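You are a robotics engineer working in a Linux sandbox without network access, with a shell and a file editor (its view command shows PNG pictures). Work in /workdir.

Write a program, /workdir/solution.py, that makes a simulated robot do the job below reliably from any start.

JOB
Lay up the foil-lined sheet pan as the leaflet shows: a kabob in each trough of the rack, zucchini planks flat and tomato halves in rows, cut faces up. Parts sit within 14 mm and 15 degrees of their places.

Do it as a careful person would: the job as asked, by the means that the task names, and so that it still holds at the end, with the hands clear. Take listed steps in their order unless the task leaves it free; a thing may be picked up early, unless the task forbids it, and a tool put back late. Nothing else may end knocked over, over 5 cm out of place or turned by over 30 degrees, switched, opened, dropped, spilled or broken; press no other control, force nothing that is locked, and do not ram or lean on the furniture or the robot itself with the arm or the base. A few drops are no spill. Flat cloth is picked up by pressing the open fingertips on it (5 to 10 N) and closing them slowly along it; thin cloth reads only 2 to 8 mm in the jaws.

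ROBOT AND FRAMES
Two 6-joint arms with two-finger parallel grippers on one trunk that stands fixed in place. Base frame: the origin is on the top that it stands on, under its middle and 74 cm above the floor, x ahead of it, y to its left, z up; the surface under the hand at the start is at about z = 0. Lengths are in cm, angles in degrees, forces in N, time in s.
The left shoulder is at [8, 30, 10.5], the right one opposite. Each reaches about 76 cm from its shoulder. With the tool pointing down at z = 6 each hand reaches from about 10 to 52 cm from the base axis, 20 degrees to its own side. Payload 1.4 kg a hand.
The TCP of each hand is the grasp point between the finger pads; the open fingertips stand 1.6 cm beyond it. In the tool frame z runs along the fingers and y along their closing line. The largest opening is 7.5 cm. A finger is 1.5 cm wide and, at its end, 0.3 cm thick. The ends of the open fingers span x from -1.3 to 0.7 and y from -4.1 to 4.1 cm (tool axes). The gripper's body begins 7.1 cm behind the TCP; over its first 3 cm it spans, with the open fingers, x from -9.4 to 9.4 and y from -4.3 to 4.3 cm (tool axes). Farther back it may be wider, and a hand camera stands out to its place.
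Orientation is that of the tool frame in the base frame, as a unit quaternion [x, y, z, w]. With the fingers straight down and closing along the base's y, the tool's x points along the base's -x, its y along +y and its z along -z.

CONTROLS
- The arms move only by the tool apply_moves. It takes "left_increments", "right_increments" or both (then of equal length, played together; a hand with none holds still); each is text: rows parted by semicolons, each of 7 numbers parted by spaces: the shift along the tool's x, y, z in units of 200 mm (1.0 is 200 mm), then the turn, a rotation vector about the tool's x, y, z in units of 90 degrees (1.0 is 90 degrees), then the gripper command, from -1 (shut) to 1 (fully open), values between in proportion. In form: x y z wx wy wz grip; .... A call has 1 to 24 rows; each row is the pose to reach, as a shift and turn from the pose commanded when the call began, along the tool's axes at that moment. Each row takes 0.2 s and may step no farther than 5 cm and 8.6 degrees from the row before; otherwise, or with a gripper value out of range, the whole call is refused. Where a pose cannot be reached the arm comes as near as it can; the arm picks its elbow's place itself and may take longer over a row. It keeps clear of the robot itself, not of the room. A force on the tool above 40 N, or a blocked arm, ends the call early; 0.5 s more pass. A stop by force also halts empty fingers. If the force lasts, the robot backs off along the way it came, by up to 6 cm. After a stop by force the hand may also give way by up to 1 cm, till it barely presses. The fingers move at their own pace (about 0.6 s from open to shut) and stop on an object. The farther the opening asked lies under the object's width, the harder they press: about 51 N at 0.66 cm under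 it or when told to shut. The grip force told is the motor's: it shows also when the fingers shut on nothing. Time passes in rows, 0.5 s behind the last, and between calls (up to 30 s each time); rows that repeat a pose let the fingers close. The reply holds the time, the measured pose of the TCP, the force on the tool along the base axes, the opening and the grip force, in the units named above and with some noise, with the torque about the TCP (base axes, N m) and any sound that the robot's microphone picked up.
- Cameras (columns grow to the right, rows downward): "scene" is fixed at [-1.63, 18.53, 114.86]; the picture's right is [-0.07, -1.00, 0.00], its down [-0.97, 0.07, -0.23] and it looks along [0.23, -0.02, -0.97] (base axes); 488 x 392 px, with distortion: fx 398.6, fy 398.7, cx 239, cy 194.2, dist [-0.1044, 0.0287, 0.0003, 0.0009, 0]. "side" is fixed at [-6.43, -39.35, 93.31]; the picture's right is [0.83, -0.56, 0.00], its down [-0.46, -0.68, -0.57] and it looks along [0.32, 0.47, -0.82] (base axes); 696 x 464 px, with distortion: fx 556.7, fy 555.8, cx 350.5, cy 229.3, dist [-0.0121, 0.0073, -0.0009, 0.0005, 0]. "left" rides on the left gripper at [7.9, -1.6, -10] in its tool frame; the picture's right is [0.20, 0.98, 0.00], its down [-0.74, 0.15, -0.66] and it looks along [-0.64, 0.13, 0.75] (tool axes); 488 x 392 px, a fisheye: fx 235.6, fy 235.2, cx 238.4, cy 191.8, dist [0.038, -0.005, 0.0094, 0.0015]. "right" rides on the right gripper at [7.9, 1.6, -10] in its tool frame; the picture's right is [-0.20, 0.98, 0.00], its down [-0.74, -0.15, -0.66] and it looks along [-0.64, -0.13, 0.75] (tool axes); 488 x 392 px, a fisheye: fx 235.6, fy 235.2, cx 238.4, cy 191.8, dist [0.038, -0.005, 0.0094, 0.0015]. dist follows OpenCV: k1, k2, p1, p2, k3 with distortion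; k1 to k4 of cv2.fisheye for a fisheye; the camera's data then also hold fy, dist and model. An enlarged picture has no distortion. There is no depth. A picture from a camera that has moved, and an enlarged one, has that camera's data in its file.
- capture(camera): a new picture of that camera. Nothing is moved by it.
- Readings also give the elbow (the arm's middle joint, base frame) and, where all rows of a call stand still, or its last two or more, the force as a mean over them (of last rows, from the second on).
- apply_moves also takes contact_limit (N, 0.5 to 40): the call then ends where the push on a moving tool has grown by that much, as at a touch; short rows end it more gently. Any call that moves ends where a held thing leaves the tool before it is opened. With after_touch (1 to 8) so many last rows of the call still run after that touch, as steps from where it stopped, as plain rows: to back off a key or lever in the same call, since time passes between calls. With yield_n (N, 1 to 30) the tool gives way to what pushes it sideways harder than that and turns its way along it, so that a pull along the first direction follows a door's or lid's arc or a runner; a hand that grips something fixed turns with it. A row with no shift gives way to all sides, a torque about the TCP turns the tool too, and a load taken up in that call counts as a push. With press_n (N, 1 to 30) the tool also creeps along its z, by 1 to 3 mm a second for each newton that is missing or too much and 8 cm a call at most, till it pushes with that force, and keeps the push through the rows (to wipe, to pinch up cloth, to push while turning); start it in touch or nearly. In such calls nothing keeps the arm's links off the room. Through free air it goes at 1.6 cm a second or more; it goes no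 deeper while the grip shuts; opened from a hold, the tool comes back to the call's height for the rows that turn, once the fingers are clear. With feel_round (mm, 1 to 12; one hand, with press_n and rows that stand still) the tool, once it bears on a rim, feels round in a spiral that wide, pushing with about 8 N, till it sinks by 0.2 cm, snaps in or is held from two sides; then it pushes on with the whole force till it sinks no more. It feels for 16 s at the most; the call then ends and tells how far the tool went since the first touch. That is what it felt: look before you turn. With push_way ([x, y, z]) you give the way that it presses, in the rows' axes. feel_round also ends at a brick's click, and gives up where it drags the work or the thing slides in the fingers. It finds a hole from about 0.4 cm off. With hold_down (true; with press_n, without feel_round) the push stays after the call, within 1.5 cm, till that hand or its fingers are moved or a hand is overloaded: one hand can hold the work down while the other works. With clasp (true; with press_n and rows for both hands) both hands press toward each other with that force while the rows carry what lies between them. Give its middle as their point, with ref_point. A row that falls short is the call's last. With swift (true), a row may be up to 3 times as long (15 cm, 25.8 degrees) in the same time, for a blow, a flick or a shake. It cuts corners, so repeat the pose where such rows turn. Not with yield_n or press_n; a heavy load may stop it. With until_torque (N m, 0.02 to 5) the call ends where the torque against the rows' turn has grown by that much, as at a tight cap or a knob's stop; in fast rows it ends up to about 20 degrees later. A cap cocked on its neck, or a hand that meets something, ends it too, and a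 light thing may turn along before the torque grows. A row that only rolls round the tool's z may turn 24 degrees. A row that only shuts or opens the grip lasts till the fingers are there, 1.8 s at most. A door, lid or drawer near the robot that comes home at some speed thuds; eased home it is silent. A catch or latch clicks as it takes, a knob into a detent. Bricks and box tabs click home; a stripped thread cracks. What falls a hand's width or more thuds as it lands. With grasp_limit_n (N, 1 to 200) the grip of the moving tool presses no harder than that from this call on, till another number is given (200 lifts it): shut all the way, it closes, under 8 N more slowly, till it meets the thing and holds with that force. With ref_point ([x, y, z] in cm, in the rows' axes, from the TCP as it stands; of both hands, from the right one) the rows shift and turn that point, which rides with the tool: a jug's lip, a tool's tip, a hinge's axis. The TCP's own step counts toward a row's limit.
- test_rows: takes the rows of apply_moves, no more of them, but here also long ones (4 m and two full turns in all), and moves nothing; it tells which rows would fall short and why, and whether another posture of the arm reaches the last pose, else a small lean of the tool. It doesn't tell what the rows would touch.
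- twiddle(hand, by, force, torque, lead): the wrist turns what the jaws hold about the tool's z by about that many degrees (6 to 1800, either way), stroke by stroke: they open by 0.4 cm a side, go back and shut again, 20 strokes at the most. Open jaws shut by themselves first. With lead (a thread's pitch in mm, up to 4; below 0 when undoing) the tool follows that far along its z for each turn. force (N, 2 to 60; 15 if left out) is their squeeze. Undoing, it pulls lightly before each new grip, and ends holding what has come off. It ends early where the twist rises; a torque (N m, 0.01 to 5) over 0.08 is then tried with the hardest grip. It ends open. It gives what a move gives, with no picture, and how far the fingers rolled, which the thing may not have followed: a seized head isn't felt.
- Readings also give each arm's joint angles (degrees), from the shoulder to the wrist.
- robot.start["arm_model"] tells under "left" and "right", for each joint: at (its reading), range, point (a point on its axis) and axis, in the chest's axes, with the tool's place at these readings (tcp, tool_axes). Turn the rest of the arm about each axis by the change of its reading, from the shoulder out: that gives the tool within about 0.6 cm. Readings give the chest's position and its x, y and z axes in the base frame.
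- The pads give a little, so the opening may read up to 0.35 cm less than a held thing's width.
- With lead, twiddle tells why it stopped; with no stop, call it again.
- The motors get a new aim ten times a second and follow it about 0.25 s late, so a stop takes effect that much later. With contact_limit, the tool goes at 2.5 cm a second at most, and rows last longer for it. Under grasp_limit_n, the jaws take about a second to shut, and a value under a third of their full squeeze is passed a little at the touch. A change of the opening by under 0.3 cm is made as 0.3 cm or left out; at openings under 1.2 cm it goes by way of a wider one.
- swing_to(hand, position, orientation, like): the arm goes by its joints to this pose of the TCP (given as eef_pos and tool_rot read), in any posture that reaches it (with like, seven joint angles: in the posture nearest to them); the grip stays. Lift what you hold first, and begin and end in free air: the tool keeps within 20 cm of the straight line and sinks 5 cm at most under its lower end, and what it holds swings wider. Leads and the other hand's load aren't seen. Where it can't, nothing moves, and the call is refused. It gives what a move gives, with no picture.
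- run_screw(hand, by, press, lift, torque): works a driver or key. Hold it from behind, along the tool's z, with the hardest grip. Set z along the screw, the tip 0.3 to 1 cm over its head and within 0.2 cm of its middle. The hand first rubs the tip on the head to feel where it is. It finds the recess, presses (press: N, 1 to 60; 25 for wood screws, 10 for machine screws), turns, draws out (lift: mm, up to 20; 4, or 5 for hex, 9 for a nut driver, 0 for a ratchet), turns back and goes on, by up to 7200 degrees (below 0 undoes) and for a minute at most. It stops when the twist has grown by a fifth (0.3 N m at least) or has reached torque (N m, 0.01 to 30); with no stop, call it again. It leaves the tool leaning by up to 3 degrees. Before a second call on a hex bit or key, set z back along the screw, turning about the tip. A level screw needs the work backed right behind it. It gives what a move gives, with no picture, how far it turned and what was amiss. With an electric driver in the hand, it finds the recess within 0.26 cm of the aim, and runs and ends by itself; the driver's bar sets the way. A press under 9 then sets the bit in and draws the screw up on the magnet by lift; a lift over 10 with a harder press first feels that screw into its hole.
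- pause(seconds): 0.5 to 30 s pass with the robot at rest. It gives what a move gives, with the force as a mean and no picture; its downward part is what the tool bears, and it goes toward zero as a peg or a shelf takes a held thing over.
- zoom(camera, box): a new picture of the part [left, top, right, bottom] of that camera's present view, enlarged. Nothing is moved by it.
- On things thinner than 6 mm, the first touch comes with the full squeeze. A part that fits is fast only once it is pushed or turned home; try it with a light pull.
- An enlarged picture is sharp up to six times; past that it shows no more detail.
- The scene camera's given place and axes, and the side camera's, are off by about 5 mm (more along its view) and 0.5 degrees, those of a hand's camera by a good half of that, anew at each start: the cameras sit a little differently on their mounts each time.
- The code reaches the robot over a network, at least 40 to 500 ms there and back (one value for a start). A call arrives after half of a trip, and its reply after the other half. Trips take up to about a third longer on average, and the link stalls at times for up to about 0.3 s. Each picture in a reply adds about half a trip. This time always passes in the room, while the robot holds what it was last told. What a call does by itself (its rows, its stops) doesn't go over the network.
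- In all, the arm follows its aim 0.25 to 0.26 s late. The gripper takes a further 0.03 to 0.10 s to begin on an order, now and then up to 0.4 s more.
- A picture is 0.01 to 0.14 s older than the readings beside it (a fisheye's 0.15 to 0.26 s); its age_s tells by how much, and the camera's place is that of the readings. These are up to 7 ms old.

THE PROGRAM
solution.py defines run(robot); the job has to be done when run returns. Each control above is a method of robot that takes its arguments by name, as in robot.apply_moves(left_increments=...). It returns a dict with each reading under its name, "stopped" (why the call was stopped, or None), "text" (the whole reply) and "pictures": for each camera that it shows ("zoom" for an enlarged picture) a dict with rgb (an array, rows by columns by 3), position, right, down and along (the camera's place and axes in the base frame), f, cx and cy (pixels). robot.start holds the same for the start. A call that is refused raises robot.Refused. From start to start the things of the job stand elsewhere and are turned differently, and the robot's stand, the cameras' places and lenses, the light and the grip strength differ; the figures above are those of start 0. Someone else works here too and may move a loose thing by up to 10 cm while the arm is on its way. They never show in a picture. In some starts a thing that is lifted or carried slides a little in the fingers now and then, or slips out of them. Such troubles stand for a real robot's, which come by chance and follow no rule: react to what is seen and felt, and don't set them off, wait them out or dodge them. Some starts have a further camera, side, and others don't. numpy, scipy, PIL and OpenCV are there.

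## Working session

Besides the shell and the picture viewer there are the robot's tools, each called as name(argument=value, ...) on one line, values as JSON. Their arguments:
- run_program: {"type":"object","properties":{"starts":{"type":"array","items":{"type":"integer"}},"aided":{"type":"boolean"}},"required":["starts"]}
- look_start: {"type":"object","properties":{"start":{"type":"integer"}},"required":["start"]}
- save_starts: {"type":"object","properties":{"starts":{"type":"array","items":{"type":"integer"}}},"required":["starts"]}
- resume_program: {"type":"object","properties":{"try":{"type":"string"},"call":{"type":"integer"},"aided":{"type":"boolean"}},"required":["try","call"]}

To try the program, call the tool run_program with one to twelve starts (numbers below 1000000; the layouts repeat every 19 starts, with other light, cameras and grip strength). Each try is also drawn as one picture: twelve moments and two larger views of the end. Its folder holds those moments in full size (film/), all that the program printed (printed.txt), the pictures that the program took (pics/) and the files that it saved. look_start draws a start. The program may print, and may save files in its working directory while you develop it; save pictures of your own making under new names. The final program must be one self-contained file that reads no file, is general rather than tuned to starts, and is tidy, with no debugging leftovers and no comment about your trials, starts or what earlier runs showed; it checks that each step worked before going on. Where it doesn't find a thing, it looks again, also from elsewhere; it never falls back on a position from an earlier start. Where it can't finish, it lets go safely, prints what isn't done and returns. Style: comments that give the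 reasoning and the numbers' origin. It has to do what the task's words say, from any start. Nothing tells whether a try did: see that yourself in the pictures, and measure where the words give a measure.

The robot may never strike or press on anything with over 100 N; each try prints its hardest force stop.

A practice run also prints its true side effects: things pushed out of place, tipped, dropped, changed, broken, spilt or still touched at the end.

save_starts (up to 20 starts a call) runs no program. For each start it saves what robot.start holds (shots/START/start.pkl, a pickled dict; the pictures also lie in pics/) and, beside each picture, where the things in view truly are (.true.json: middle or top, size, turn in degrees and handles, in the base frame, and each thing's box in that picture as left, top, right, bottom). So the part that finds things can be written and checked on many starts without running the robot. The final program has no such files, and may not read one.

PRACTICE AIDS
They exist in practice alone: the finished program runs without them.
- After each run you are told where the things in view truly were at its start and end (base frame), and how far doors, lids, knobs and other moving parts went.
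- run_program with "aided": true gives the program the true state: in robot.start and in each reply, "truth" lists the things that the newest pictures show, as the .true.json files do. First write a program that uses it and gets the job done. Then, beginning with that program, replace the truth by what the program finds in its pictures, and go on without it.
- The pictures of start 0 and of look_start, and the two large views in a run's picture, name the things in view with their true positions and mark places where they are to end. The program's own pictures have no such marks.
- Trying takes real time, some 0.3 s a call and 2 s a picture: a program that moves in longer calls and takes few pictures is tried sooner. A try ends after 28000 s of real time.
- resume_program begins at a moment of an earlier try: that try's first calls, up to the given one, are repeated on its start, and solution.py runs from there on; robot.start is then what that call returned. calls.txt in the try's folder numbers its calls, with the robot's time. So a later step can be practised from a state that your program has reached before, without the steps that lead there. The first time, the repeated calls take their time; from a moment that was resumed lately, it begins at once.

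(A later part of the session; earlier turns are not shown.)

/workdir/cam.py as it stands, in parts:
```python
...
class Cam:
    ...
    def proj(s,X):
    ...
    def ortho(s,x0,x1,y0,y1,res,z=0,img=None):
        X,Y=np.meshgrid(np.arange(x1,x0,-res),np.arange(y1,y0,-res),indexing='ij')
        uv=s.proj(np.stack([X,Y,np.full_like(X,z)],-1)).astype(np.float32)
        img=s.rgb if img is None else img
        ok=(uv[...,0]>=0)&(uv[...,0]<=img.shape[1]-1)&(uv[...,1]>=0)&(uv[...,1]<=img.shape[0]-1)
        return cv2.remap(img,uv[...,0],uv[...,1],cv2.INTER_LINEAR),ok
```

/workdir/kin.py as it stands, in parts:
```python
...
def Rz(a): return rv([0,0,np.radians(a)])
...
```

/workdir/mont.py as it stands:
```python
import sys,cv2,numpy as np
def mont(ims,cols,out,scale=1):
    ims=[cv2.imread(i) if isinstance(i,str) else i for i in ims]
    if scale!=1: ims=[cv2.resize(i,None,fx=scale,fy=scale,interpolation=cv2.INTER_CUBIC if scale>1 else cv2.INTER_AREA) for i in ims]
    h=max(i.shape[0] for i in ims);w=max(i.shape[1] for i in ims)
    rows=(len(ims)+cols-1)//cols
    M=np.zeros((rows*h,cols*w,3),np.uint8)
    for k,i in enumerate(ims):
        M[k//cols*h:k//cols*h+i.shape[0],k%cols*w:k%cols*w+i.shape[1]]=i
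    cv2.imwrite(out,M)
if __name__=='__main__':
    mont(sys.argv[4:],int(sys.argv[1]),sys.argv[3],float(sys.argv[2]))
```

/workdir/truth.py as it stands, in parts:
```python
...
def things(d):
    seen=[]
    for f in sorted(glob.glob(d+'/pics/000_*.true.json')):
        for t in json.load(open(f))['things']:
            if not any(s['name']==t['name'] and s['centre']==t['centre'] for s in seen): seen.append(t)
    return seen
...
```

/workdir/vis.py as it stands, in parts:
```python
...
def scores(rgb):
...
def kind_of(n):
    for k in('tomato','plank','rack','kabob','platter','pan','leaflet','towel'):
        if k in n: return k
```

View /workdir/start0/pics/000_scene.png

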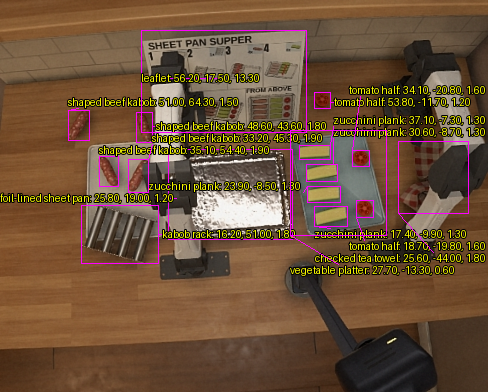

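```bash
cd /workdir && cat truth.py && python3 truth.py | head -150 && cat e1.py
```

```text
import json,glob,pickle
def things(d):
    seen=[]
    for f in sorted(glob.glob(d+'/pics/000_*.true.json')):
        for t in json.load(open(f))['things']:
            if not any(s['name']==t['name'] and s['centre']==t['centre'] for s in seen): seen.append(t)
    return seen
if __name__=='__main__':
    for i in range(19):
        s=pickle.load(open(f'shots/{i}/start.pkl','rb'))
        print('==',i,list(s['pictures']),s['pictures']['scene']['position'],s['pictures']['scene']['f'],s['left_eef_pos'],s['right_eef_pos'], s['pictures']['side']['position'] if 'side' in s['pictures'] else '')
        T=things(f'shots/{i}')
        for n in sorted(set(t['name'] for t in T)):
            if 'towel' in n: continue
            L=[t for t in T if t['name']==n]
            print('  ',n[-9:],L[0].get('size'),' | '.join('%s %s %s y%d%s'%(*t['centre'],t.get('yaw',0),' t%d'%t['tilt'] if t.get('tilt') else '') for t in L))
== 0 ['scene', 'right', 'left', 'side'] [ -1.63  18.53 114.86] 398.6 [39.83, 29.73, 13.28] [39.83, -29.78, 13.11] [ -6.43 -39.35  93.31]
   sheet pan [23.1, 32.6, 2.4] 25.8 19.0 1.2 y1
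   abob rack [12.4, 18.8, 2.6] 16.2 51.0 1.8 y-18 t1
   leaflet [42.0, 19.3, 26.5] 56.2 17.5 13.3 y-90
   eef kabob [10.4, 3.1, 3.1] 35.1 54.4 1.9 y-154 | 51.0 64.3 1.5 y-27 | 48.6 43.6 1.8 y17 t3 | 33.2 45.3 1.9 y152
   mato half [4.8, 4.8, 2.3] 18.7 -19.8 1.6 y52 | 53.8 -11.7 1.2 y-72 | 34.1 -20.8 1.6 y-160
   e platter [23.0, 29.0, 1.2] 27.7 -13.3 0.6 y-85
   ini plank [9.3, 3.7, 1.8] 17.4 -9.9 1.3 y-81 | 23.9 -8.5 1.3 y-88 | 30.6 -8.7 1.3 y-83 | 37.1 -7.3 1.3 y-90
== 1 ['scene', 'right', 'left', 'side'] [  3.57  28.4  107.16] 361.0 [39.93, 29.71, 12.61] [39.83, -29.73, 13.14] [ 18.93 101.37 110.41]
   sheet pan [23.1, 32.6, 2.4] 33.9 7.5 1.2 y-3
   abob rack [12.4, 18.8, 2.6] 26.8 38.0 1.7 y3
   t platter [23.0, 29.0, 1.2] 33.6 38.4 0.6 y-87
   eef kabob [10.4, 3.1, 3.1] 39.3 42.5 1.9 y-177 | 32.7 53.8 1.6 y-177 t92 | 59.2 43.8 1.5 y-25 | 40.9 30.7 1.9 y1
   mato half [4.8, 4.8, 2.3] 25.9 -29.5 1.6 y-90 | 34.0 -31.1 1.6 y-57 | 58.1 -23.7 1.2 y-121
   e platter [23.0, 29.0, 1.2] 34.4 -23.5 0.6 y-90
   ini plank [9.3, 3.7, 1.8] 24.5 -19.2 1.3 y-86 | 31.1 -18.4 1.3 y-93 | 37.7 -19.2 1.3 y-88 | 44.3 -18.4 1.3 y-95
== 2 ['scene', 'right', 'left', 'side'] [  5.3   16.47 119.05] 452.7 [27.16, 46.27, 13.79] [39.85, -29.74, 13.12] [  1.71 104.99 116.76]
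   sheet pan [23.1, 32.6, 2.4] 35.3 8.7 1.2 y-6
   abob rack [12.4, 18.8, 2.6] 24.4 39.6 1.8 y-22 t3
   t platter [23.0, 29.0, 1.2] 39.4 39.5 0.6 y-90
   eef kabob [10.4, 3.1, 3.1] 40.6 59.0 1.5 y118 | 68.8 40.6 1.5 y-89 | 47.3 42.7 1.9 y124 | 60.0 34.3 1.5 y-22
   mato half [4.8, 4.8, 2.3] 29.7 -27.9 1.6 y-91 | 66.3 -26.8 1.2 y-56 | 51.9 -39.1 1.2 y-70
   e platter [23.0, 29.0, 1.2] 38.3 -21.9 0.6 y-91
   ini plank [9.3, 3.7, 1.8] 19.4 -15.9 0.9 y38 | 31.5 -14.0 1.3 y2 | 41.7 -17.7 1.3 y-89 | 48.3 -17.0 1.3 y-96
== 3 ['scene', 'right', 'left', 'side'] [-14.2   -2.96 148.19] 477.5 [39.83, 29.8, 13.76] [39.84, -29.77, 13.12] [-34.93  86.78 105.76]
   sheet pan [23.1, 32.6, 2.4] 39.1 -3.2 1.2 y-1
   abob rack [12.4, 18.8, 2.6] 29.7 29.7 1.7 y-3
   leaflet [42.0, 19.3, 26.5] 66.4 -4.8 13.3 y-91
   t platter [23.0, 29.0, 1.2] 36.5 29.4 0.6 y-93
   eef kabob [10.4, 3.1, 3.1] 41.2 48.5 1.5 y115 | 43.5 31.7 1.9 y-5 | 43.8 26.3 1.9 y-1 | 42.9 20.9 1.9 y-5
   mato half [4.8, 4.8, 2.3] 30.9 -39.5 1.6 y-90 | 30.3 -47.0 1.3 y-118 t6 | 59.1 -30.4 1.2 y-170
   e platter [23.0, 29.0, 1.2] 39.4 -33.5 0.6 y-90
   ini plank [9.3, 3.7, 1.8] 11.2 -7.9 0.9 y-73 | 33.9 -27.7 1.3 y-147 | 42.7 -29.2 1.3 y-88 | 49.3 -28.4 1.3 y-95
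== 4 ['scene', 'right', 'left', 'side'] [-12.42  34.94 149.07] 477.5 [39.85, 29.73, 13.18] [39.83, -29.69, 13.11] [-63.76  92.83 145.73]
   sheet pan [23.1, 32.6, 2.4] 37.1 3.2 1.2 y3
   abob rack [12.4, 18.8, 2.6] 32.6 34.5 1.7 y0
   t platter [23.0, 29.0, 1.2] 39.4 34.5 0.6 y-90
   eef kabob [10.4, 3.1, 3.1] 46.9 42.6 1.9 y2 | 47.1 33.6 1.9 y-171 | 54.3 54.2 1.5 y12 | 46.3 26.4 1.9 y-2
   mato half [4.8, 4.8, 2.3] 30.9 -34.5 1.6 y-90 | 43.1 -47.1 1.2 y-43 | 28.4 -20.2 1.6 y117
   e platter [23.0, 29.0, 1.2] 39.4 -28.5 0.6 y-90
   ini plank [9.3, 3.7, 1.8] 18.5 -8.9 0.9 y103 | 36.1 -23.4 1.3 y-93 | 42.7 -24.2 1.3 y-88 | 49.3 -23.4 1.3 y-95
== 5 ['scene', 'right', 'left', 'side'] [-13.03  -2.87 150.37] 477.5 [39.82, 29.74, 13.37] [39.75, -29.79, 13.22] [-27.46  79.73 115.06]
   sheet pan [23.1, 32.6, 2.4] 38.6 -2.9 1.2 y1
   abob rack [12.4, 18.8, 2.6] 26.0 34.9 1.8 y144
   t platter [23.0, 29.0, 1.2] 39.4 29.5 0.6 y-90
   eef kabob [10.4, 3.1, 3.1] 43.5 47.0 1.5 y124 | 61.8 32.9 1.5 y70 | 46.9 26.8 1.9 y2 | 46.3 21.4 1.9 y-2
   mato half [4.8, 4.8, 2.3] 32.8 -39.5 1.6 y-94 | 42.0 -52.8 1.2 y-136 | 65.5 -31.0 1.2 y-125
   e platter [23.0, 29.0, 1.2] 39.4 -33.5 0.6 y-90
   ini plank [9.3, 3.7, 1.8] 13.3 -4.8 0.9 y-83 | 16.2 -28.3 0.9 y-115 | 42.7 -29.2 1.3 y-88 | 49.3 -28.4 1.3 y-95
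== 6 ['scene', 'right', 'left', 'side'] [  6.45  24.45 115.7 ] 406.2 [39.85, 29.74, 12.33] [39.89, -29.78, 13.11] [-23.13  64.07  81.76]
   sheet pan [23.1, 32.6, 2.4] 38.1 -2.0 1.2 y3
   abob rack [12.4, 18.8, 2.6] 32.6 29.5 1.7 y0
   t platter [23.0, 29.0, 1.2] 39.4 29.5 0.6 y-90
   eef kabob [10.4, 3.1, 3.1] 61.6 33.5 1.5 y79 | 36.6 46.1 1.5 y13 | 19.7 11.6 1.5 y115 | 45.1 23.1 2.0 y-82
   mato half [4.8, 4.8, 2.3] 30.9 -39.5 1.6 y-90 | 45.6 -37.3 1.6 y89 | 59.3 -38.4 1.2 y167
   e platter [23.0, 29.0, 1.2] 39.4 -33.5 0.6 y-90
   ini plank [9.3, 3.7, 1.8] 29.5 -29.2 1.3 y-86 | 36.1 -28.4 1.3 y-93 | 15.5 -20.9 0.9 y-26 | 49.3 -28.4 1.3 y-95
== 7 ['scene', 'right', 'left', 'side'] [-11.8   59.5  146.27] 477.5 [21.76, 51.05, 13.14] [39.89, -29.76, 13.07] [-36.37 132.9  143.74]
   sheet pan [23.1, 32.6, 2.4] 39.7 19.5 1.2 y-4
   abob rack [12.4, 18.8, 2.6] 20.8 50.4 1.7 y-1 t3
   t platter [23.0, 29.0, 1.2] 37.5 51.7 0.6 y-81
   eef kabob [10.4, 3.1, 3.1] 50.7 68.2 1.5 y112 | 57.8 54.0 1.5 y-68 | 45.4 50.2 1.9 y11 | 41.7 65.7 1.5 y-173
   mato half [4.8, 4.8, 2.3] 30.9 -19.5 1.6 y-90 | 59.6 -12.9 1.2 y68 | 44.4 -27.1 1.3 y-81 t5
   e platter [23.0, 29.0, 1.2] 39.4 -13.5 0.6 y-90
   ini plank [9.3, 3.7, 1.8] 11.0 1.9 0.9 y78 | 30.7 -8.6 1.3 y118 | 42.5 -18.9 1.3 y-175 | 49.3 -8.4 1.3 y-95
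== 8 ['scene', 'right', 'left', 'side'] [-1.0500e+01  9.0000e-02  1.1359e+02] 428.4 [19.92, 52.04, 11.66] [39.84, -29.76, 13.12] [-47.58 108.07 154.82]
   sheet pan [23.1, 32.6, 2.4] 36.9 17.2 1.2 y-3
   abob rack [12.4, 18.8, 2.6] 32.6 49.5 1.7 y0
   t platter [23.0, 29.0, 1.2] 39.4 49.5 0.6 y-90
   eef kabob [10.4, 3.1, 3.1] 52.8 68.3 1.5 y-138 | 47.2 53.0 1.9 y15 | 46.9 46.8 1.9 y2 | 60.9 51.5 1.5 y-84
   mato half [4.8, 4.8, 2.3] 13.7 -2.7 1.2 y-66 | 60.7 -8.5 1.2 y53 | 35.2 -11.3 1.6 y-24
   e platter [23.0, 29.0, 1.2] 39.4 -13.5 0.6 y-90
   ini plank [9.3, 3.7, 1.8] 15.0 11.3 0.9 y114 | 41.4 -32.3 0.9 y-5 | 42.7 -9.2 1.3 y-88 | 49.3 -8.4 1.3 y-95
== 9 ['scene', 'right', 'left', 'side'] [ 20.65  -7.54 115.51] 349.3 [39.72, 29.75, 13.22] [39.79, -29.78, 13.14] [-26.88 -66.39 118.31]
   sheet pan [23.1, 32.6, 2.4] 37.4 3.0 1.2 y0
   abob rack [12.4, 18.8, 2.6] 25.1 34.3 1.8 y5 t1
   t platter [23.0, 29.0, 1.2] 36.2 37.0 0.6 y-73
   eef kabob [10.4, 3.1, 3.1] 59.8 35.8 1.5 y-19 | 39.3 42.3 1.9 y-153 | 44.2 36.6 1.9 y19 | 42.4 29.5 1.9 y-150
   mato half [4.8, 4.8, 2.3] 35.7 -34.6 1.6 y-126 | 61.1 -21.6 1.2 y54 | 51.5 -37.6 1.6 y-174
   e platter [23.0, 29.0, 1.2] 39.4 -28.5 0.6 y-90
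   ini plank [9.3, 3.7, 1.8] 13.4 -2.8 0.9 y-67 | 36.1 -23.4 1.3 y-93 | 42.7 -24.2 1.3 y-88 | 49.3 -23.4 1.3 y-95
== 10 ['scene', 'right', 'left', 'side'] [  1.97  18.09 112.23] 379.5 [39.93, 29.73, 11.98] [39.94, -29.78, 13.08] [-20.46 -58.53  77.46]
   sheet pan [23.1, 32.6, 2.4] 33.2 -2.6 1.2 y3
   abob rack [12.4, 18.8, 2.6] 21.6 27.6 1.8 y24 t1
   leaflet [42.0, 19.3, 26.5] 60.7 -5.3 13.3 y-92
   t platter [23.0, 29.0, 1.2] 34.4 29.5 0.6 y-90
   eef kabob [10.4, 3.1, 3.1] 60.7 25.3 1.5 y104 | 41.3 32.2 1.9 y-2 | 41.9 26.8 1.9 y2 | 47.0 47.3 1.5 y120
   mato half [4.8, 4.8, 2.3] 25.9 -39.5 1.6 y-90 | 6.9 -15.1 1.2 y-81 | 12.0 -44.4 1.2 y80
   e platter [23.0, 29.0, 1.2] 34.4 -33.5 0.6 y-90
   ini plank [9.3, 3.7, 1.8] 23.9 -30.3 1.3 y-76 | 35.8 -25.8 1.3 y163 | 36.7 -40.1 1.3 y37 | 44.3 -28.4 1.3 y-95
== 11 ['scene', 'right', 'left', 'side'] [  7.78  40.53 107.18] 351.8 [39.85, 29.68, 13.72] [39.91, -29.71, 13.07] [-31.85  88.49 158.07]
   sheet pan [23.1, 32.6, 2.4] 29.4 8.3 1.2 y3
   abob rack [12.4, 18.8, 2.6] 21.3 40.8 1.7 y2
   leaflet [42.0, 19.3, 26.5] 55.3 10.4 13.3 y-89
   t platter [23.0, 29.0, 1.2] 28.1 41.1 0.6 y-88
   eef kabob [10.4, 3.1, 3.1] 49.4 40.1 1.5 y94 | 34.9 44.0 1.9 y0 | 35.7 38.7 1.9 y4 | 35.4 33.2 1.9 y0
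   mato half [4.8, 4.8, 2.3] 24.3 -26.1 1.6 y174 | 49.1 -28.1 1.2 y18 | 39.1 -26.5 1.6 y-15
   e platter [23.0, 29.0, 1.2] 27.9 -22.1 0.6 y-92
   ini plank [9.3, 3.7, 1.8] 20.3 -38.3 0.9 y9 | 8.9 -12.3 0.9 y-1 | 31.4 -17.9 1.3 y-90 | 38.0 -17.3 1.3 y-97
== 12 ['scene', 'right', 'left', 'side'] [ 10.86  27.06 109.55] 388.4 [24.65, 48.63, 11.63] [39.85, -29.79, 13.08] [  9.85  90.02 120.73]
   sheet pan [23.1, 32.6, 2.4] 40.2 15.3 1.2 y3
   abob rack [12.4, 18.8, 2.6] 30.2 46.9 1.7 y-4
   t platter [23.0, 29.0, 1.2] 37.0 46.3 0.6 y-94
   eef kabob [10.4, 3.1, 3.1] 61.6 50.8 1.5 y126 | 44.1 48.5 1.9 y-6 | 56.0 39.1 1.7 y164 t2 | 43.3 37.7 1.9 y-6
   mato half [4.8, 4.8, 2.3] 37.1 -25.8 1.6 y-40 | 50.6 -26.8 1.6 y-78 | 59.8 -17.6 1.2 y-157
   e platter [23.0, 29.0, 1.2] 38.1 -18.8 0.6 y-87
   ini plank [9.3, 3.7, 1.8] 28.0 -15.1 1.3 y-83 | 34.6 -13.9 1.3 y-90 | 41.2 -14.4 1.3 y-85 | 47.7 -13.2 1.3 y-92
== 13 ['scene', 'right', 'left', 'side'] [-15.91  49.13 140.66] 477.5 [18.6, 52.9, 13.39] [39.73, -29.73, 13.13] [ -8.47 -26.72  94.86]
   sheet pan [23.1, 32.6, 2.4] 38.2 17.8 1.2 y2
   abob rack [12.4, 18.8, 2.6] 25.0 47.6 1.8 y25
   t platter [23.0, 29.0, 1.2] 39.4 49.5 0.6 y-90
   eef kabob [10.4, 3.1, 3.1] 47.1 56.3 1.9 y148 | 61.5 52.1 1.5 y45 | 36.9 69.9 1.5 y155 | 48.3 42.0 1.9 y-6
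   mato half [4.8, 4.8, 2.3] 16.2 0.8 1.2 y-113 | 27.4 -14.5 1.6 y56 | 57.8 -12.7 1.2 y-11
   e platter [23.0, 29.0, 1.2] 39.4 -13.5 0.6 y-90
   ini plank [9.3, 3.7, 1.8] 17.8 11.2 0.9 y89 | 36.1 -8.4 1.3 y-93 | 46.9 -19.1 1.3 y179 | 49.3 -8.4 1.3 y-95
== 14 ['scene', 'right', 'left', 'side'] [ -3.67  30.24 123.42] 444.0 [39.93, 29.74, 12.25] [39.71, -29.74, 13.24] [-12.33  90.76 135.9 ]
   sheet pan [23.1, 32.6, 2.4] 37.6 8.1 1.2 y6
   abob rack [12.4, 18.8, 2.6] 31.6 39.2 1.7 y1
   t platter [23.0, 29.0, 1.2] 38.4 39.3 0.6 y-89
   eef kabob [10.4, 3.1, 3.1] 41.4 62.8 1.5 y-58 | 45.3 42.1 1.9 y-1 | 46.0 36.7 1.9 y3 | 63.1 39.7 1.5 y-120
   mato half [4.8, 4.8, 2.3] 30.9 -29.5 1.6 y-90 | 62.9 -20.8 1.2 y15 | 59.9 -36.0 1.2 y34
   e platter [23.0, 29.0, 1.2] 39.4 -23.5 0.6 y-90
   ini plank [9.3, 3.7, 1.8] 13.5 1.7 0.9 y-101 | 36.1 -18.4 1.3 y-93 | 42.7 -19.2 1.3 y-88 | 49.3 -18.4 1.3 y-95
== 15 ['scene', 'right', 'left', 'side'] [  2.57 -35.14 110.68] 378.0 [39.96, 29.72, 11.63] [39.82, -29.75, 13.12] [-11.62  65.49  82.44]
   sheet pan [23.1, 32.6, 2.4] 37.8 -1.9 1.2 y1
   abob rack [12.4, 18.8, 2.6] 32.2 28.5 1.7 y1
   t platter [23.0, 29.0, 1.2] 39.0 28.7 0.6 y-89
   eef kabob [10.4, 3.1, 3.1] 46.3 37.0 1.9 y3 | 45.8 31.6 1.9 y-1 | 46.5 22.6 1.9 y-86 | 59.2 34.3 1.5 y-79
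   mato half [4.8, 4.8, 2.3] 30.9 -39.5 1.6 y-90 | 40.0 -37.7 1.6 y113 | 50.9 -42.0 1.6 y-63
   e platter [23.0, 29.0, 1.2] 39.4 -33.5 0.6 y-90
   ini plank [9.3, 3.7, 1.8] 8.6 -12.2 0.9 y35 | 31.2 -25.2 1.3 y-3 | 61.6 -32.1 0.9 y-104 | 49.3 -28.4 1.3 y-95
== 16 ['scene', 'right', 'left', 'side'] [  3.61  38.17 115.16] 430.4 [39.69, 29.73, 13.25] [39.82, -29.75, 13.09] [-45.87  96.11 157.54]
   sheet pan [23.1, 32.6, 2.4] 38.4 6.4 1.2 y-3
   abob rack [12.4, 18.8, 2.6] 30.3 37.9 1.7 y2
   t platter [23.0, 29.0, 1.2] 37.1 38.2 0.6 y-88
   eef kabob [10.4, 3.1, 3.1] 34.0 58.0 1.5 y136 | 44.8 43.7 1.9 y137 | 58.7 38.8 1.5 y-89 | 44.3 30.4 1.9 y0
   mato half [4.8, 4.8, 2.3] 29.7 -29.7 1.6 y172 | 39.4 -29.5 1.6 y-40 | 67.7 -19.5 1.2 y57
   e platter [23.0, 29.0, 1.2] 39.4 -23.5 0.6 y-90
   ini plank [9.3, 3.7, 1.8] 13.0 -7.2 0.9 y-83 | 32.7 -18.8 1.3 y21 | 42.7 -19.2 1.3 y-88 | 49.3 -18.4 1.3 y-95
== 17 ['scene', 'right', 'left', 'side'] [-19.15  -7.79 146.51] 453.5 [39.9, 29.77, 12.19] [39.73, -29.75, 13.15] [-62.07 174.32 131.85]
   sheet pan [23.1, 32.6, 2.4] 27.8 -2.9 1.2 y-4
   abob rack [12.4, 18.8, 2.6] 20.1 28.8 1.7 y0
   leaflet [42.0, 19.3, 26.5] 54.7 1.7 13.3 y-86
   t platter [23.0, 29.0, 1.2] 26.9 28.8 0.6 y-90
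   eef kabob [10.4, 3.1, 3.1] 34.4 36.9 1.9 y2 | 33.8 31.5 1.9 y-2 | 25.8 46.0 1.5 y-155 | 33.9 20.7 1.9 y-2
   mato half [4.8, 4.8, 2.3] -2.1 -16.3 1.2 y-170 | 52.8 -31.3 1.2 y-137 | 40.4 -47.2 1.2 y-157
   e platter [23.0, 29.0, 1.2] 29.4 -33.5 0.6 y-90
   ini plank [9.3, 3.7, 1.8] 22.8 -47.6 0.9 y-169 | 26.1 -28.4 1.3 y-93 | 32.7 -29.2 1.3 y-88 | 39.3 -28.4 1.3 y-95
== 18 ['scene', 'right', 'left', 'side'] [ -3.06  28.74 152.54] 477.5 [39.95, 29.73, 11.74] [39.92, -29.76, 13.09] [-19.78 -26.99  95.88]
   sheet pan [23.1, 32.6, 2.4] 32.4 18.0 1.2 y0
import pickle,time
def run(robot):
    L=Arm(robot,'left');Rr=Arm(robot,'right')
    log=[]
    T=robot.start['truth']
    pan=np.array([t['centre'] for t in T if 'pan' in t['name']][0])
    rack=np.array([t['centre'] for t in T if 'rack' in t['name']][0])
    t0=time.time()
    r=L.go([L.p[0],L.p[1],14],tool(0)); print(r['text'],list(r.get('pictures',{})),time.time()-t0)
    r=L.swing([12,58,14],tool(80)); print(r['text'])
    r=Rr.swing([12,-58,14],tool(-80)); print(r['text'])
    sc=robot.capture(camera='scene'); log.append(('scene',sc))
    for y in (0,130,261):
        for x in (0,162,325):
            log.append(('zoom',robot.zoom(camera='scene',box=[x,y,x+163,y+131])))
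    def look(a,p,R):
        if not reach(a.side,p,R): print('unreachable',p); return
        r=a.go(p,R,hold=2)
        c=robot.capture(camera=a.side)
        c={**r,**c}; print(list(c)) if len(log)<11 else 0
        pp,RR=a.read()
        print(a.side,np.round(p,1),'err',np.round(pp-p,2),np.round(np.degrees(vec(RR@R.T)),2),np.round(ik(a.side,pp,RR),1),c[a.side+'_joint angles'],c[a.side+'_wrist_force'],time.time()-t0)
        log.append((a.side,c))
    for d,R in (([0,0,12],tool(0)),([0,0,8],tool(0)),([0,0,5],tool(0)),([0,0,8],tool(45)),([0,0,8],tool(90)),([-6,0,8],tool(0,30)),([0,-6,8],tool(90,30)),([0,0,8],tool(-45)),([14,0,8],tool(0)),([14,0,8],tool(0,25)),([24,0,8],tool(0,35))):
        look(L,rack+d,R)
    for d,R in (([0,8,10],tool(-90)),([7,8,7],tool(-90)),([-7,8,7],tool(-90)),([0,-4,7],tool(-90,20))):
        look(L,pan+d,R)
    L.swing([12,58,14],tool(80))
    Rr.swing([36,-30,12],tool(0))
    for p,R in (([36,-22,12],tool(0)),([36,-22,7],tool(0)),([36,-22,7],tool(45)),([36,-18,7],tool(90)),([45,-18,7],tool(90)),([28,-18,7],tool(90)),([28,-18,7],tool(90,30)),([55,-20,8],tool(10,30)),([40,-20,8],tool(-60)),([20,-10,8],tool(50))):
        look(Rr,np.array(p,float),R)
    for d,R in (([0,-4,10],tool(90,25)),([7,-4,7],tool(90,35)),([-7,-4,7],tool(90,20)),([0,-12,7],tool(90))):
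        look(Rr,pan+d,R)
    pickle.dump(log,open('log.pkl','wb'))
```

```bash
cd /workdir && cat a6.py; ls runs; ls runs/006_start14 runs/006_start14/pics | head -70
```

```text
import pickle
from kin import *
np.set_printoptions(suppress=True,linewidth=170,precision=2)
D=pickle.load(open('poses.pkl','rb'))
def axes(side,p,R):
    q=np.radians(ik(side,p,R));s=1 if side=='left' else -1
    A=rv([0,0,q[0]]);B=np.array([6,30*s,10.5]);y=A[:,1]
    d=lambda a:A@[np.sin(a),0,np.cos(a)]
    S=B+2*A[:,0];E=S+L1*d(q[1]);f=q[1]+q[2]-np.radians(13.77);F=E+L2*d(f);pt=q[1]+q[2]+q[3];W=F+L3*d(pt)
    return [(B,np.array([0,0,1.])),(S,y),(E,y),(F,y),(W,d(pt-np.pi/2)),(W,R[:,2])]
def basis(side,p,R,mode):
    ax=axes(side,p,R);C=[];sd=[]
    col=lambda o,a:np.r_[np.cross(a,p-o),a]
    if 'j' in mode: C+=[col(*a) for a in ax];sd+=[np.radians(x) for x in(1,1,1,2,2,2)]
    if 't' in mode: C+=[np.r_[R[:,i],0,0,0] for i in range(3)];sd+=[.4]*3
    if 'r' in mode: C+=[np.r_[0,0,0,R[:,i]] for i in range(3)];sd+=[np.radians(3)]*3
    if 'b' in mode: C+=list(np.eye(6)[:3]);sd+=[.4]*3
    if 'w' in mode: C+=list(np.eye(6)[3:]);sd+=[np.radians(3)]*3
    if 'g' in mode:
        com=p-12*R[:,2]-4*R[:,0]
        C+=[col(o,a)*(np.cross(com-o,[0,0,-1])@a)/30 for o,a in ax[1:5]];sd+=[np.radians(1)]*4
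    return np.array(C).T,np.array(sd)
for mode in ('j','jt','tr','jtr','jtb','jtrb','jtrbg','jtrbwg'):
  print(mode)
  for s in D:
    for side in('left','right'):
        V=[v for v in D[s] if v[0]==side and v[5]>8]
        def fit(V):
            sd=basis(side,V[0][1],V[0][2],mode)[1];A=np.diag(sd**-2);b=0
            for k,p,R,x,H,*_ in V:
                B=basis(side,p,R,mode)[0];W=np.linalg.inv(np.linalg.inv(H)+np.diag([.1]*3+[.005]*3)**2);A=A+B.T@W@B;b=b+B.T@W@x
            return np.linalg.solve(A,b),sd
        res=[]
        for i,v in enumerate(V):
            th,_=fit(V[:i]+V[i+1:]);res.append(v[3]-basis(side,v[1],v[2],mode)[0]@th)
        res=np.array(res)*[1,1,1,57.3,57.3,57.3];th,sd=fit(V)
        print('  ',s,side[0],len(V),np.sqrt((res**2).mean(0)),np.where(sd<.2,57.3,1)*th if len(mode)<4 else '')
002_start12
002_start2
003_start12
003_start8
004_start12
005_start14
006_start14
006_start2
006_start6
007_start14
008_start14
runs/006_start14:
calls.txt
film
film.png
log.pkl
pics
printed.txt
solution.py

runs/006_start14/pics:
000_left.json
000_left.png
000_right.json
000_right.png
000_scene.json
000_scene.png
000_side.json
000_side.png
004_scene.json
004_scene.png
005_zoom.json
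005_zoom.png
006_zoom.json
006_zoom.png
007_zoom.json
007_zoom.png
008_zoom.json
008_zoom.png
009_zoom.json
009_zoom.png
010_zoom.json
010_zoom.png
011_zoom.json
011_zoom.png
012_zoom.json
012_zoom.png
013_zoom.json
013_zoom.png
016_left.json
016_left.png
018_left.json
018_left.png
020_left.json
020_left.png
023_left.json
023_left.png
025_left.json
025_left.png
028_left.json
028_left.png
030_left.json
030_left.png
034_left.json
034_left.png
036_left.json
036_left.png
039_left.json
039_left.png
041_left.json
041_left.png
044_left.json
044_left.png
046_left.json
046_left.png
048_left.json
048_left.png
051_left.json
051_left.png
056_right.json
056_right.png
```

```bash
cd /workdir && python3 mont.py 3 1 v/t.png runs/006_start14/pics/00[5-9]_zoom.png runs/006_start14/pics/01[0-3]_zoom.png && python3 mont.py 4 0.8 v/h.png runs/006_start14/pics/{016,018,020,025,028,041,046,048}_left.png runs/006_start14/pics/{056,058}_right.png $(ls runs/006_start14/pics/*_right.png | tail -6 | head -2); ls runs/008_start14/pics | head -50
```

```text
000_left.json
000_left.png
000_right.json
000_right.png
000_scene.json
000_scene.png
000_side.json
000_side.png
003_left.json
003_left.png
004_zoom.json
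004_zoom.png
008_left.json
008_left.png
009_zoom.json
009_zoom.png
014_left.json
014_left.png
015_zoom.json
015_zoom.png
019_left.json
019_left.png
020_zoom.json
020_zoom.png
024_right.json
024_right.png
025_zoom.json
025_zoom.png
029_right.json
029_right.png
030_zoom.json
030_zoom.png
032_right.json
032_right.png
033_zoom.json
033_zoom.png
037_right.json
037_right.png
038_zoom.json
038_zoom.png
044_left.json
044_left.png
045_zoom.json
045_zoom.png
046_scene.json
046_scene.png
047_zoom.json
047_zoom.png
048_zoom.json
048_zoom.png
```

View /workdir/v/t.png

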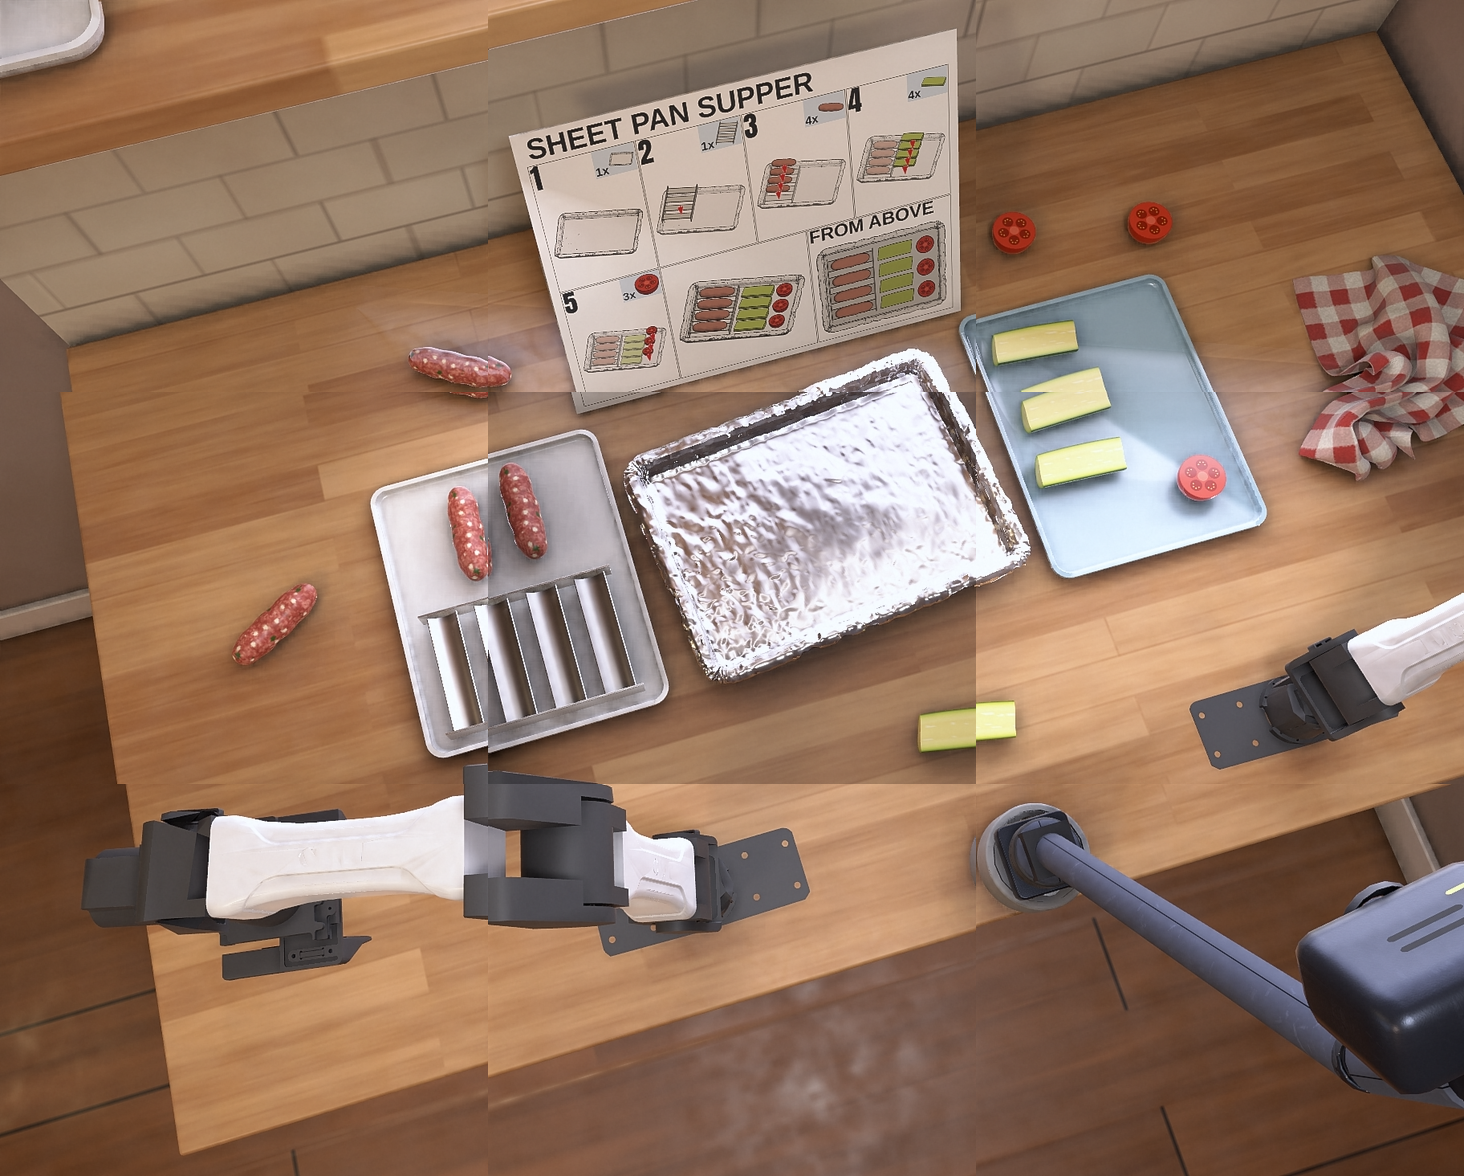

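View /workdir/v/h.png

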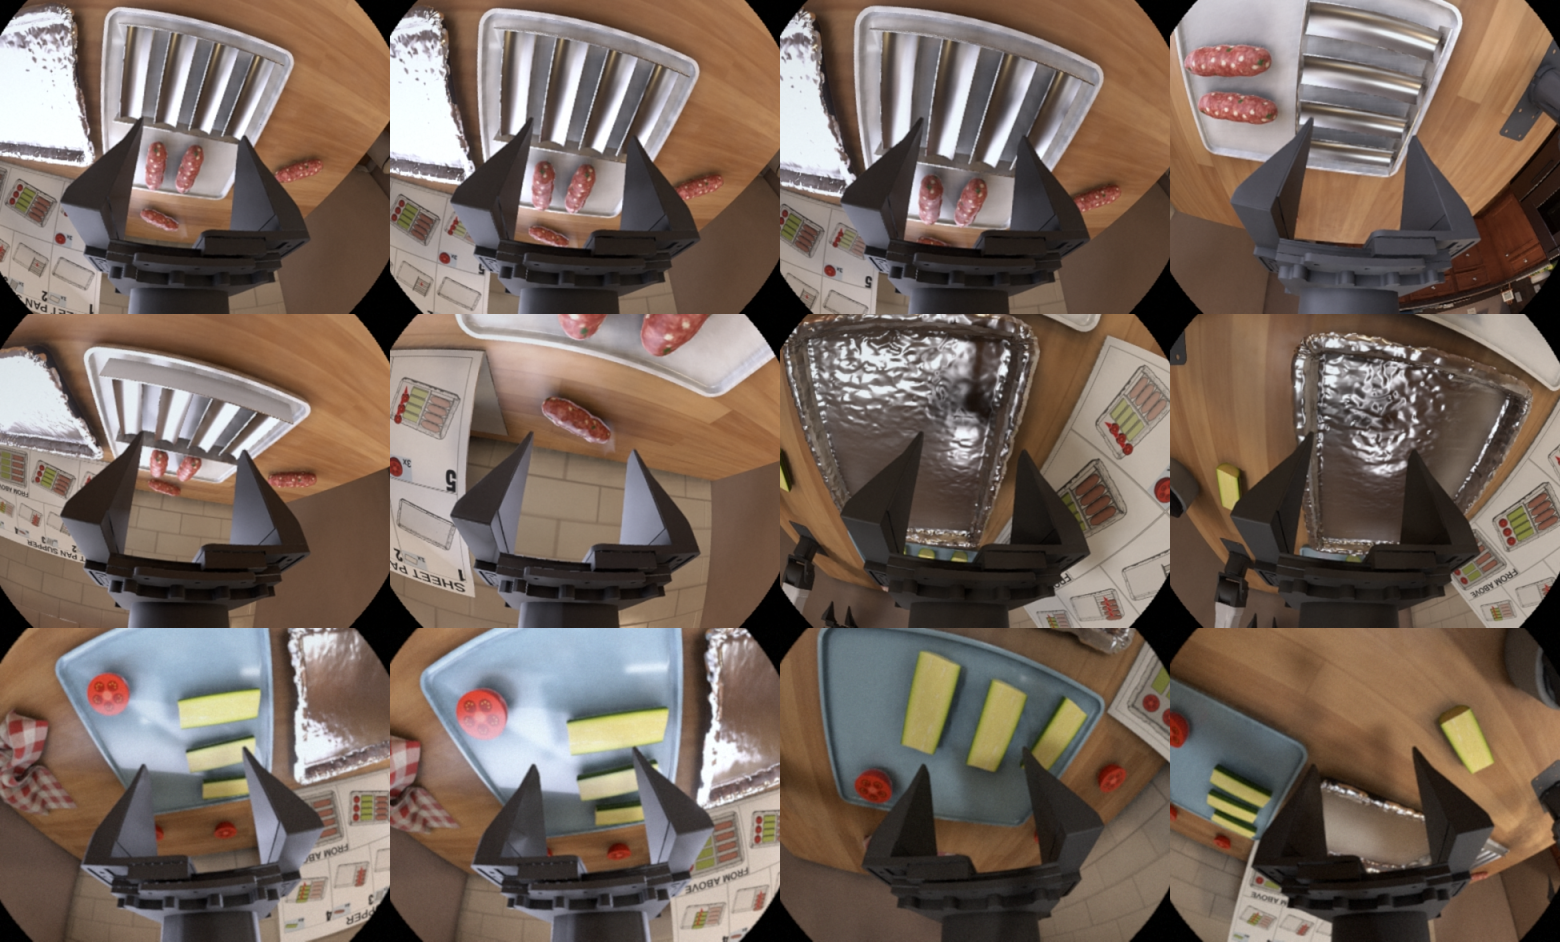

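```bash
cd /workdir && cat > b1.py <<'EOF'
import pickle,glob,os
from vis import *
from truth import things
from mont import mont
ims=[]
for i in (0,1,3,5,7,9,10,13,15,17,19,21,28,30,36,47):
    s=pickle.load(open(f'shots/{i}/start.pkl','rb'))
    c=Cam(s['pictures']['scene'])
    o,ok=c.ortho(-12,80,-75,85,.42,1.5)
    S=scores(c.rgb)
    m=np.stack([S['red'],S['green'],S['bare']*.6],-1)
    m,_=c.ortho(-12,80,-75,85,.42,1.5,img=(m*255).astype(np.uint8))
    ims+= [o,m]
mont(ims,4,'v/a.png',1)
EOF
python3 b1.py
```

```text
(no output)
```

View /workdir/v/a.png

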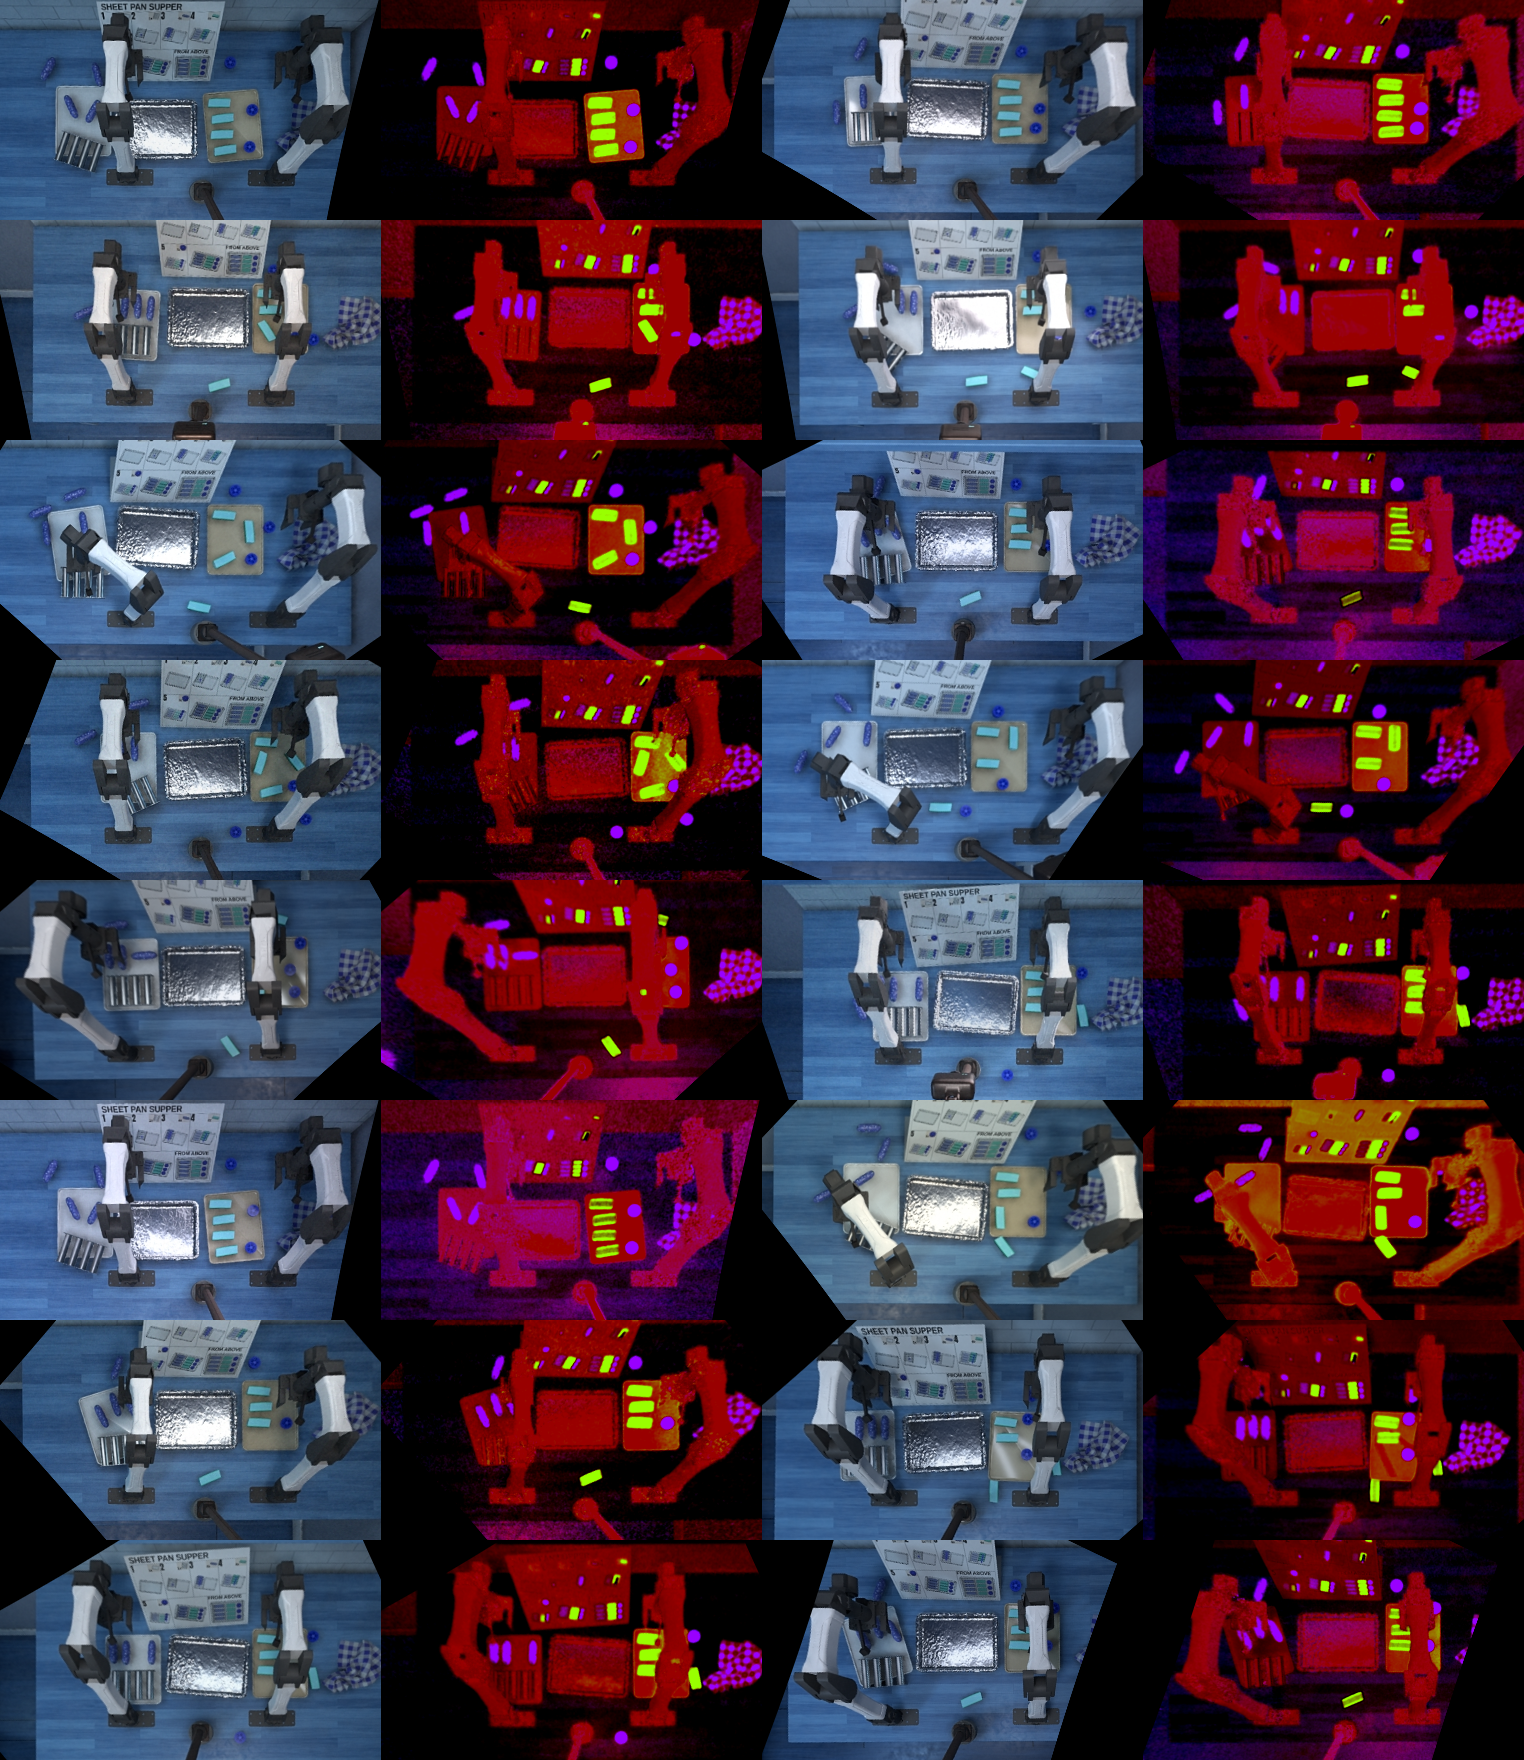

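```bash
cd /workdir && cat > b2.py <<'EOF'
import pickle,glob,os
from vis import *
from truth import things
import matplotlib; matplotlib.use('Agg'); import matplotlib.pyplot as plt
def chroma(rgb):
    f=np.log(cv2.GaussianBlur(rgb.astype(np.float32),(0,0),.7)+8)
    return np.stack([f[...,0]-f[...,1],f[...,2]-f[...,1]],-1)
P={k:[] for k in('wood','tomato','plank','kabob','meat','veg','pan','w0')}
def add(c,T):
    C=chroma(c.rgb);k=C.reshape(-1,2)
    X=np.stack(np.meshgrid(np.arange(0,60,1.),np.arange(-55,65,1.),[0]),-1).reshape(-1,3);uv=c.proj(X)
    ok=(uv>0).all(1)&(uv[:,0]<C.shape[1]-1)&(uv[:,1]<C.shape[0]-1);uv=uv[ok].astype(int);k=C[uv[:,1],uv[:,0]]
    if len(k)<200: return
    w=np.array([.36,-.42])
    for r in(.25,.2,.15,.1,.1): 
        m=np.linalg.norm(k-w,axis=1)<r
        if m.sum()<20: return
        w=np.median(k[m],0)
    P['w0'].append(w[None]);P['wood'].append(k[m][::20]-w)
    for t in T:
        kd=kind_of(t['name'])
        if kd=='platter': kd='meat' if 'meat' in t['name'] else 'veg'
        if kd not in P: continue
        s=np.array(t['size']);g=np.random.uniform(-.3,.3,(14,3))*s*[1,1,0]+[0,0,s[2]/2 if kd in('tomato','plank','kabob') else 0]
        uv=c.proj(g@Rz(t['yaw']).T+t['centre']);ok=(uv>0).all(1)&(uv[:,0]<C.shape[1]-1)&(uv[:,1]<C.shape[0]-1);uv=uv[ok].astype(int)
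        P[kd].append(C[uv[:,1],uv[:,0]]-w)
fig,ax=plt.subplots(1,3,figsize=(18,6.5))
def show(a):
    for k,col in zip(P,('brown','red','green','magenta','gray','blue','black')):
        q=np.vstack(P[k]);a.plot(q[:,0],q[:,1],'.',c=col,ms=2)
    q=np.vstack(P['w0']);ax[2].plot(q[:,0],q[:,1],'o');a.grid();a.set_xlim(-.8,1.2);a.set_ylim(-.8,.9)
    for k in P: P[k]=[]
for d in glob.glob('shots/*'):
    s=pickle.load(open(d+'/start.pkl','rb'))
    add(Cam(s['pictures']['scene']),things(d))
show(ax[0])
for n in(14,2,6):
    for k,r in pickle.load(open(f'runs/006_start{n}/log.pkl','rb')):
        if k=='zoom': add(Cam(r['pictures']['zoom']),things(f'shots/{n}'))
show(ax[1]);plt.tight_layout();plt.savefig('v/a.png',dpi=80)
EOF
python3 b2.py; cat mont.py
```

```text
import sys,cv2,numpy as np
def mont(ims,cols,out,scale=1):
    ims=[cv2.imread(i) if isinstance(i,str) else i for i in ims]
    if scale!=1: ims=[cv2.resize(i,None,fx=scale,fy=scale,interpolation=cv2.INTER_CUBIC if scale>1 else cv2.INTER_AREA) for i in ims]
    h=max(i.shape[0] for i in ims);w=max(i.shape[1] for i in ims)
    rows=(len(ims)+cols-1)//cols
    M=np.zeros((rows*h,cols*w,3),np.uint8)
    for k,i in enumerate(ims):
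        M[k//cols*h:k//cols*h+i.shape[0],k%cols*w:k%cols*w+i.shape[1]]=i
    cv2.imwrite(out,M)
if __name__=='__main__':
    mont(sys.argv[4:],int(sys.argv[1]),sys.argv[3],float(sys.argv[2]))Traceback (most recent call last):
  File "/workdir/b2.py", line 4, in <module>
    import matplotlib; matplotlib.use('Agg'); import matplotlib.pyplot as plt
    ^^^^^^^^^^^^^^^^^
ModuleNotFoundError: No module named 'matplotlib'
```

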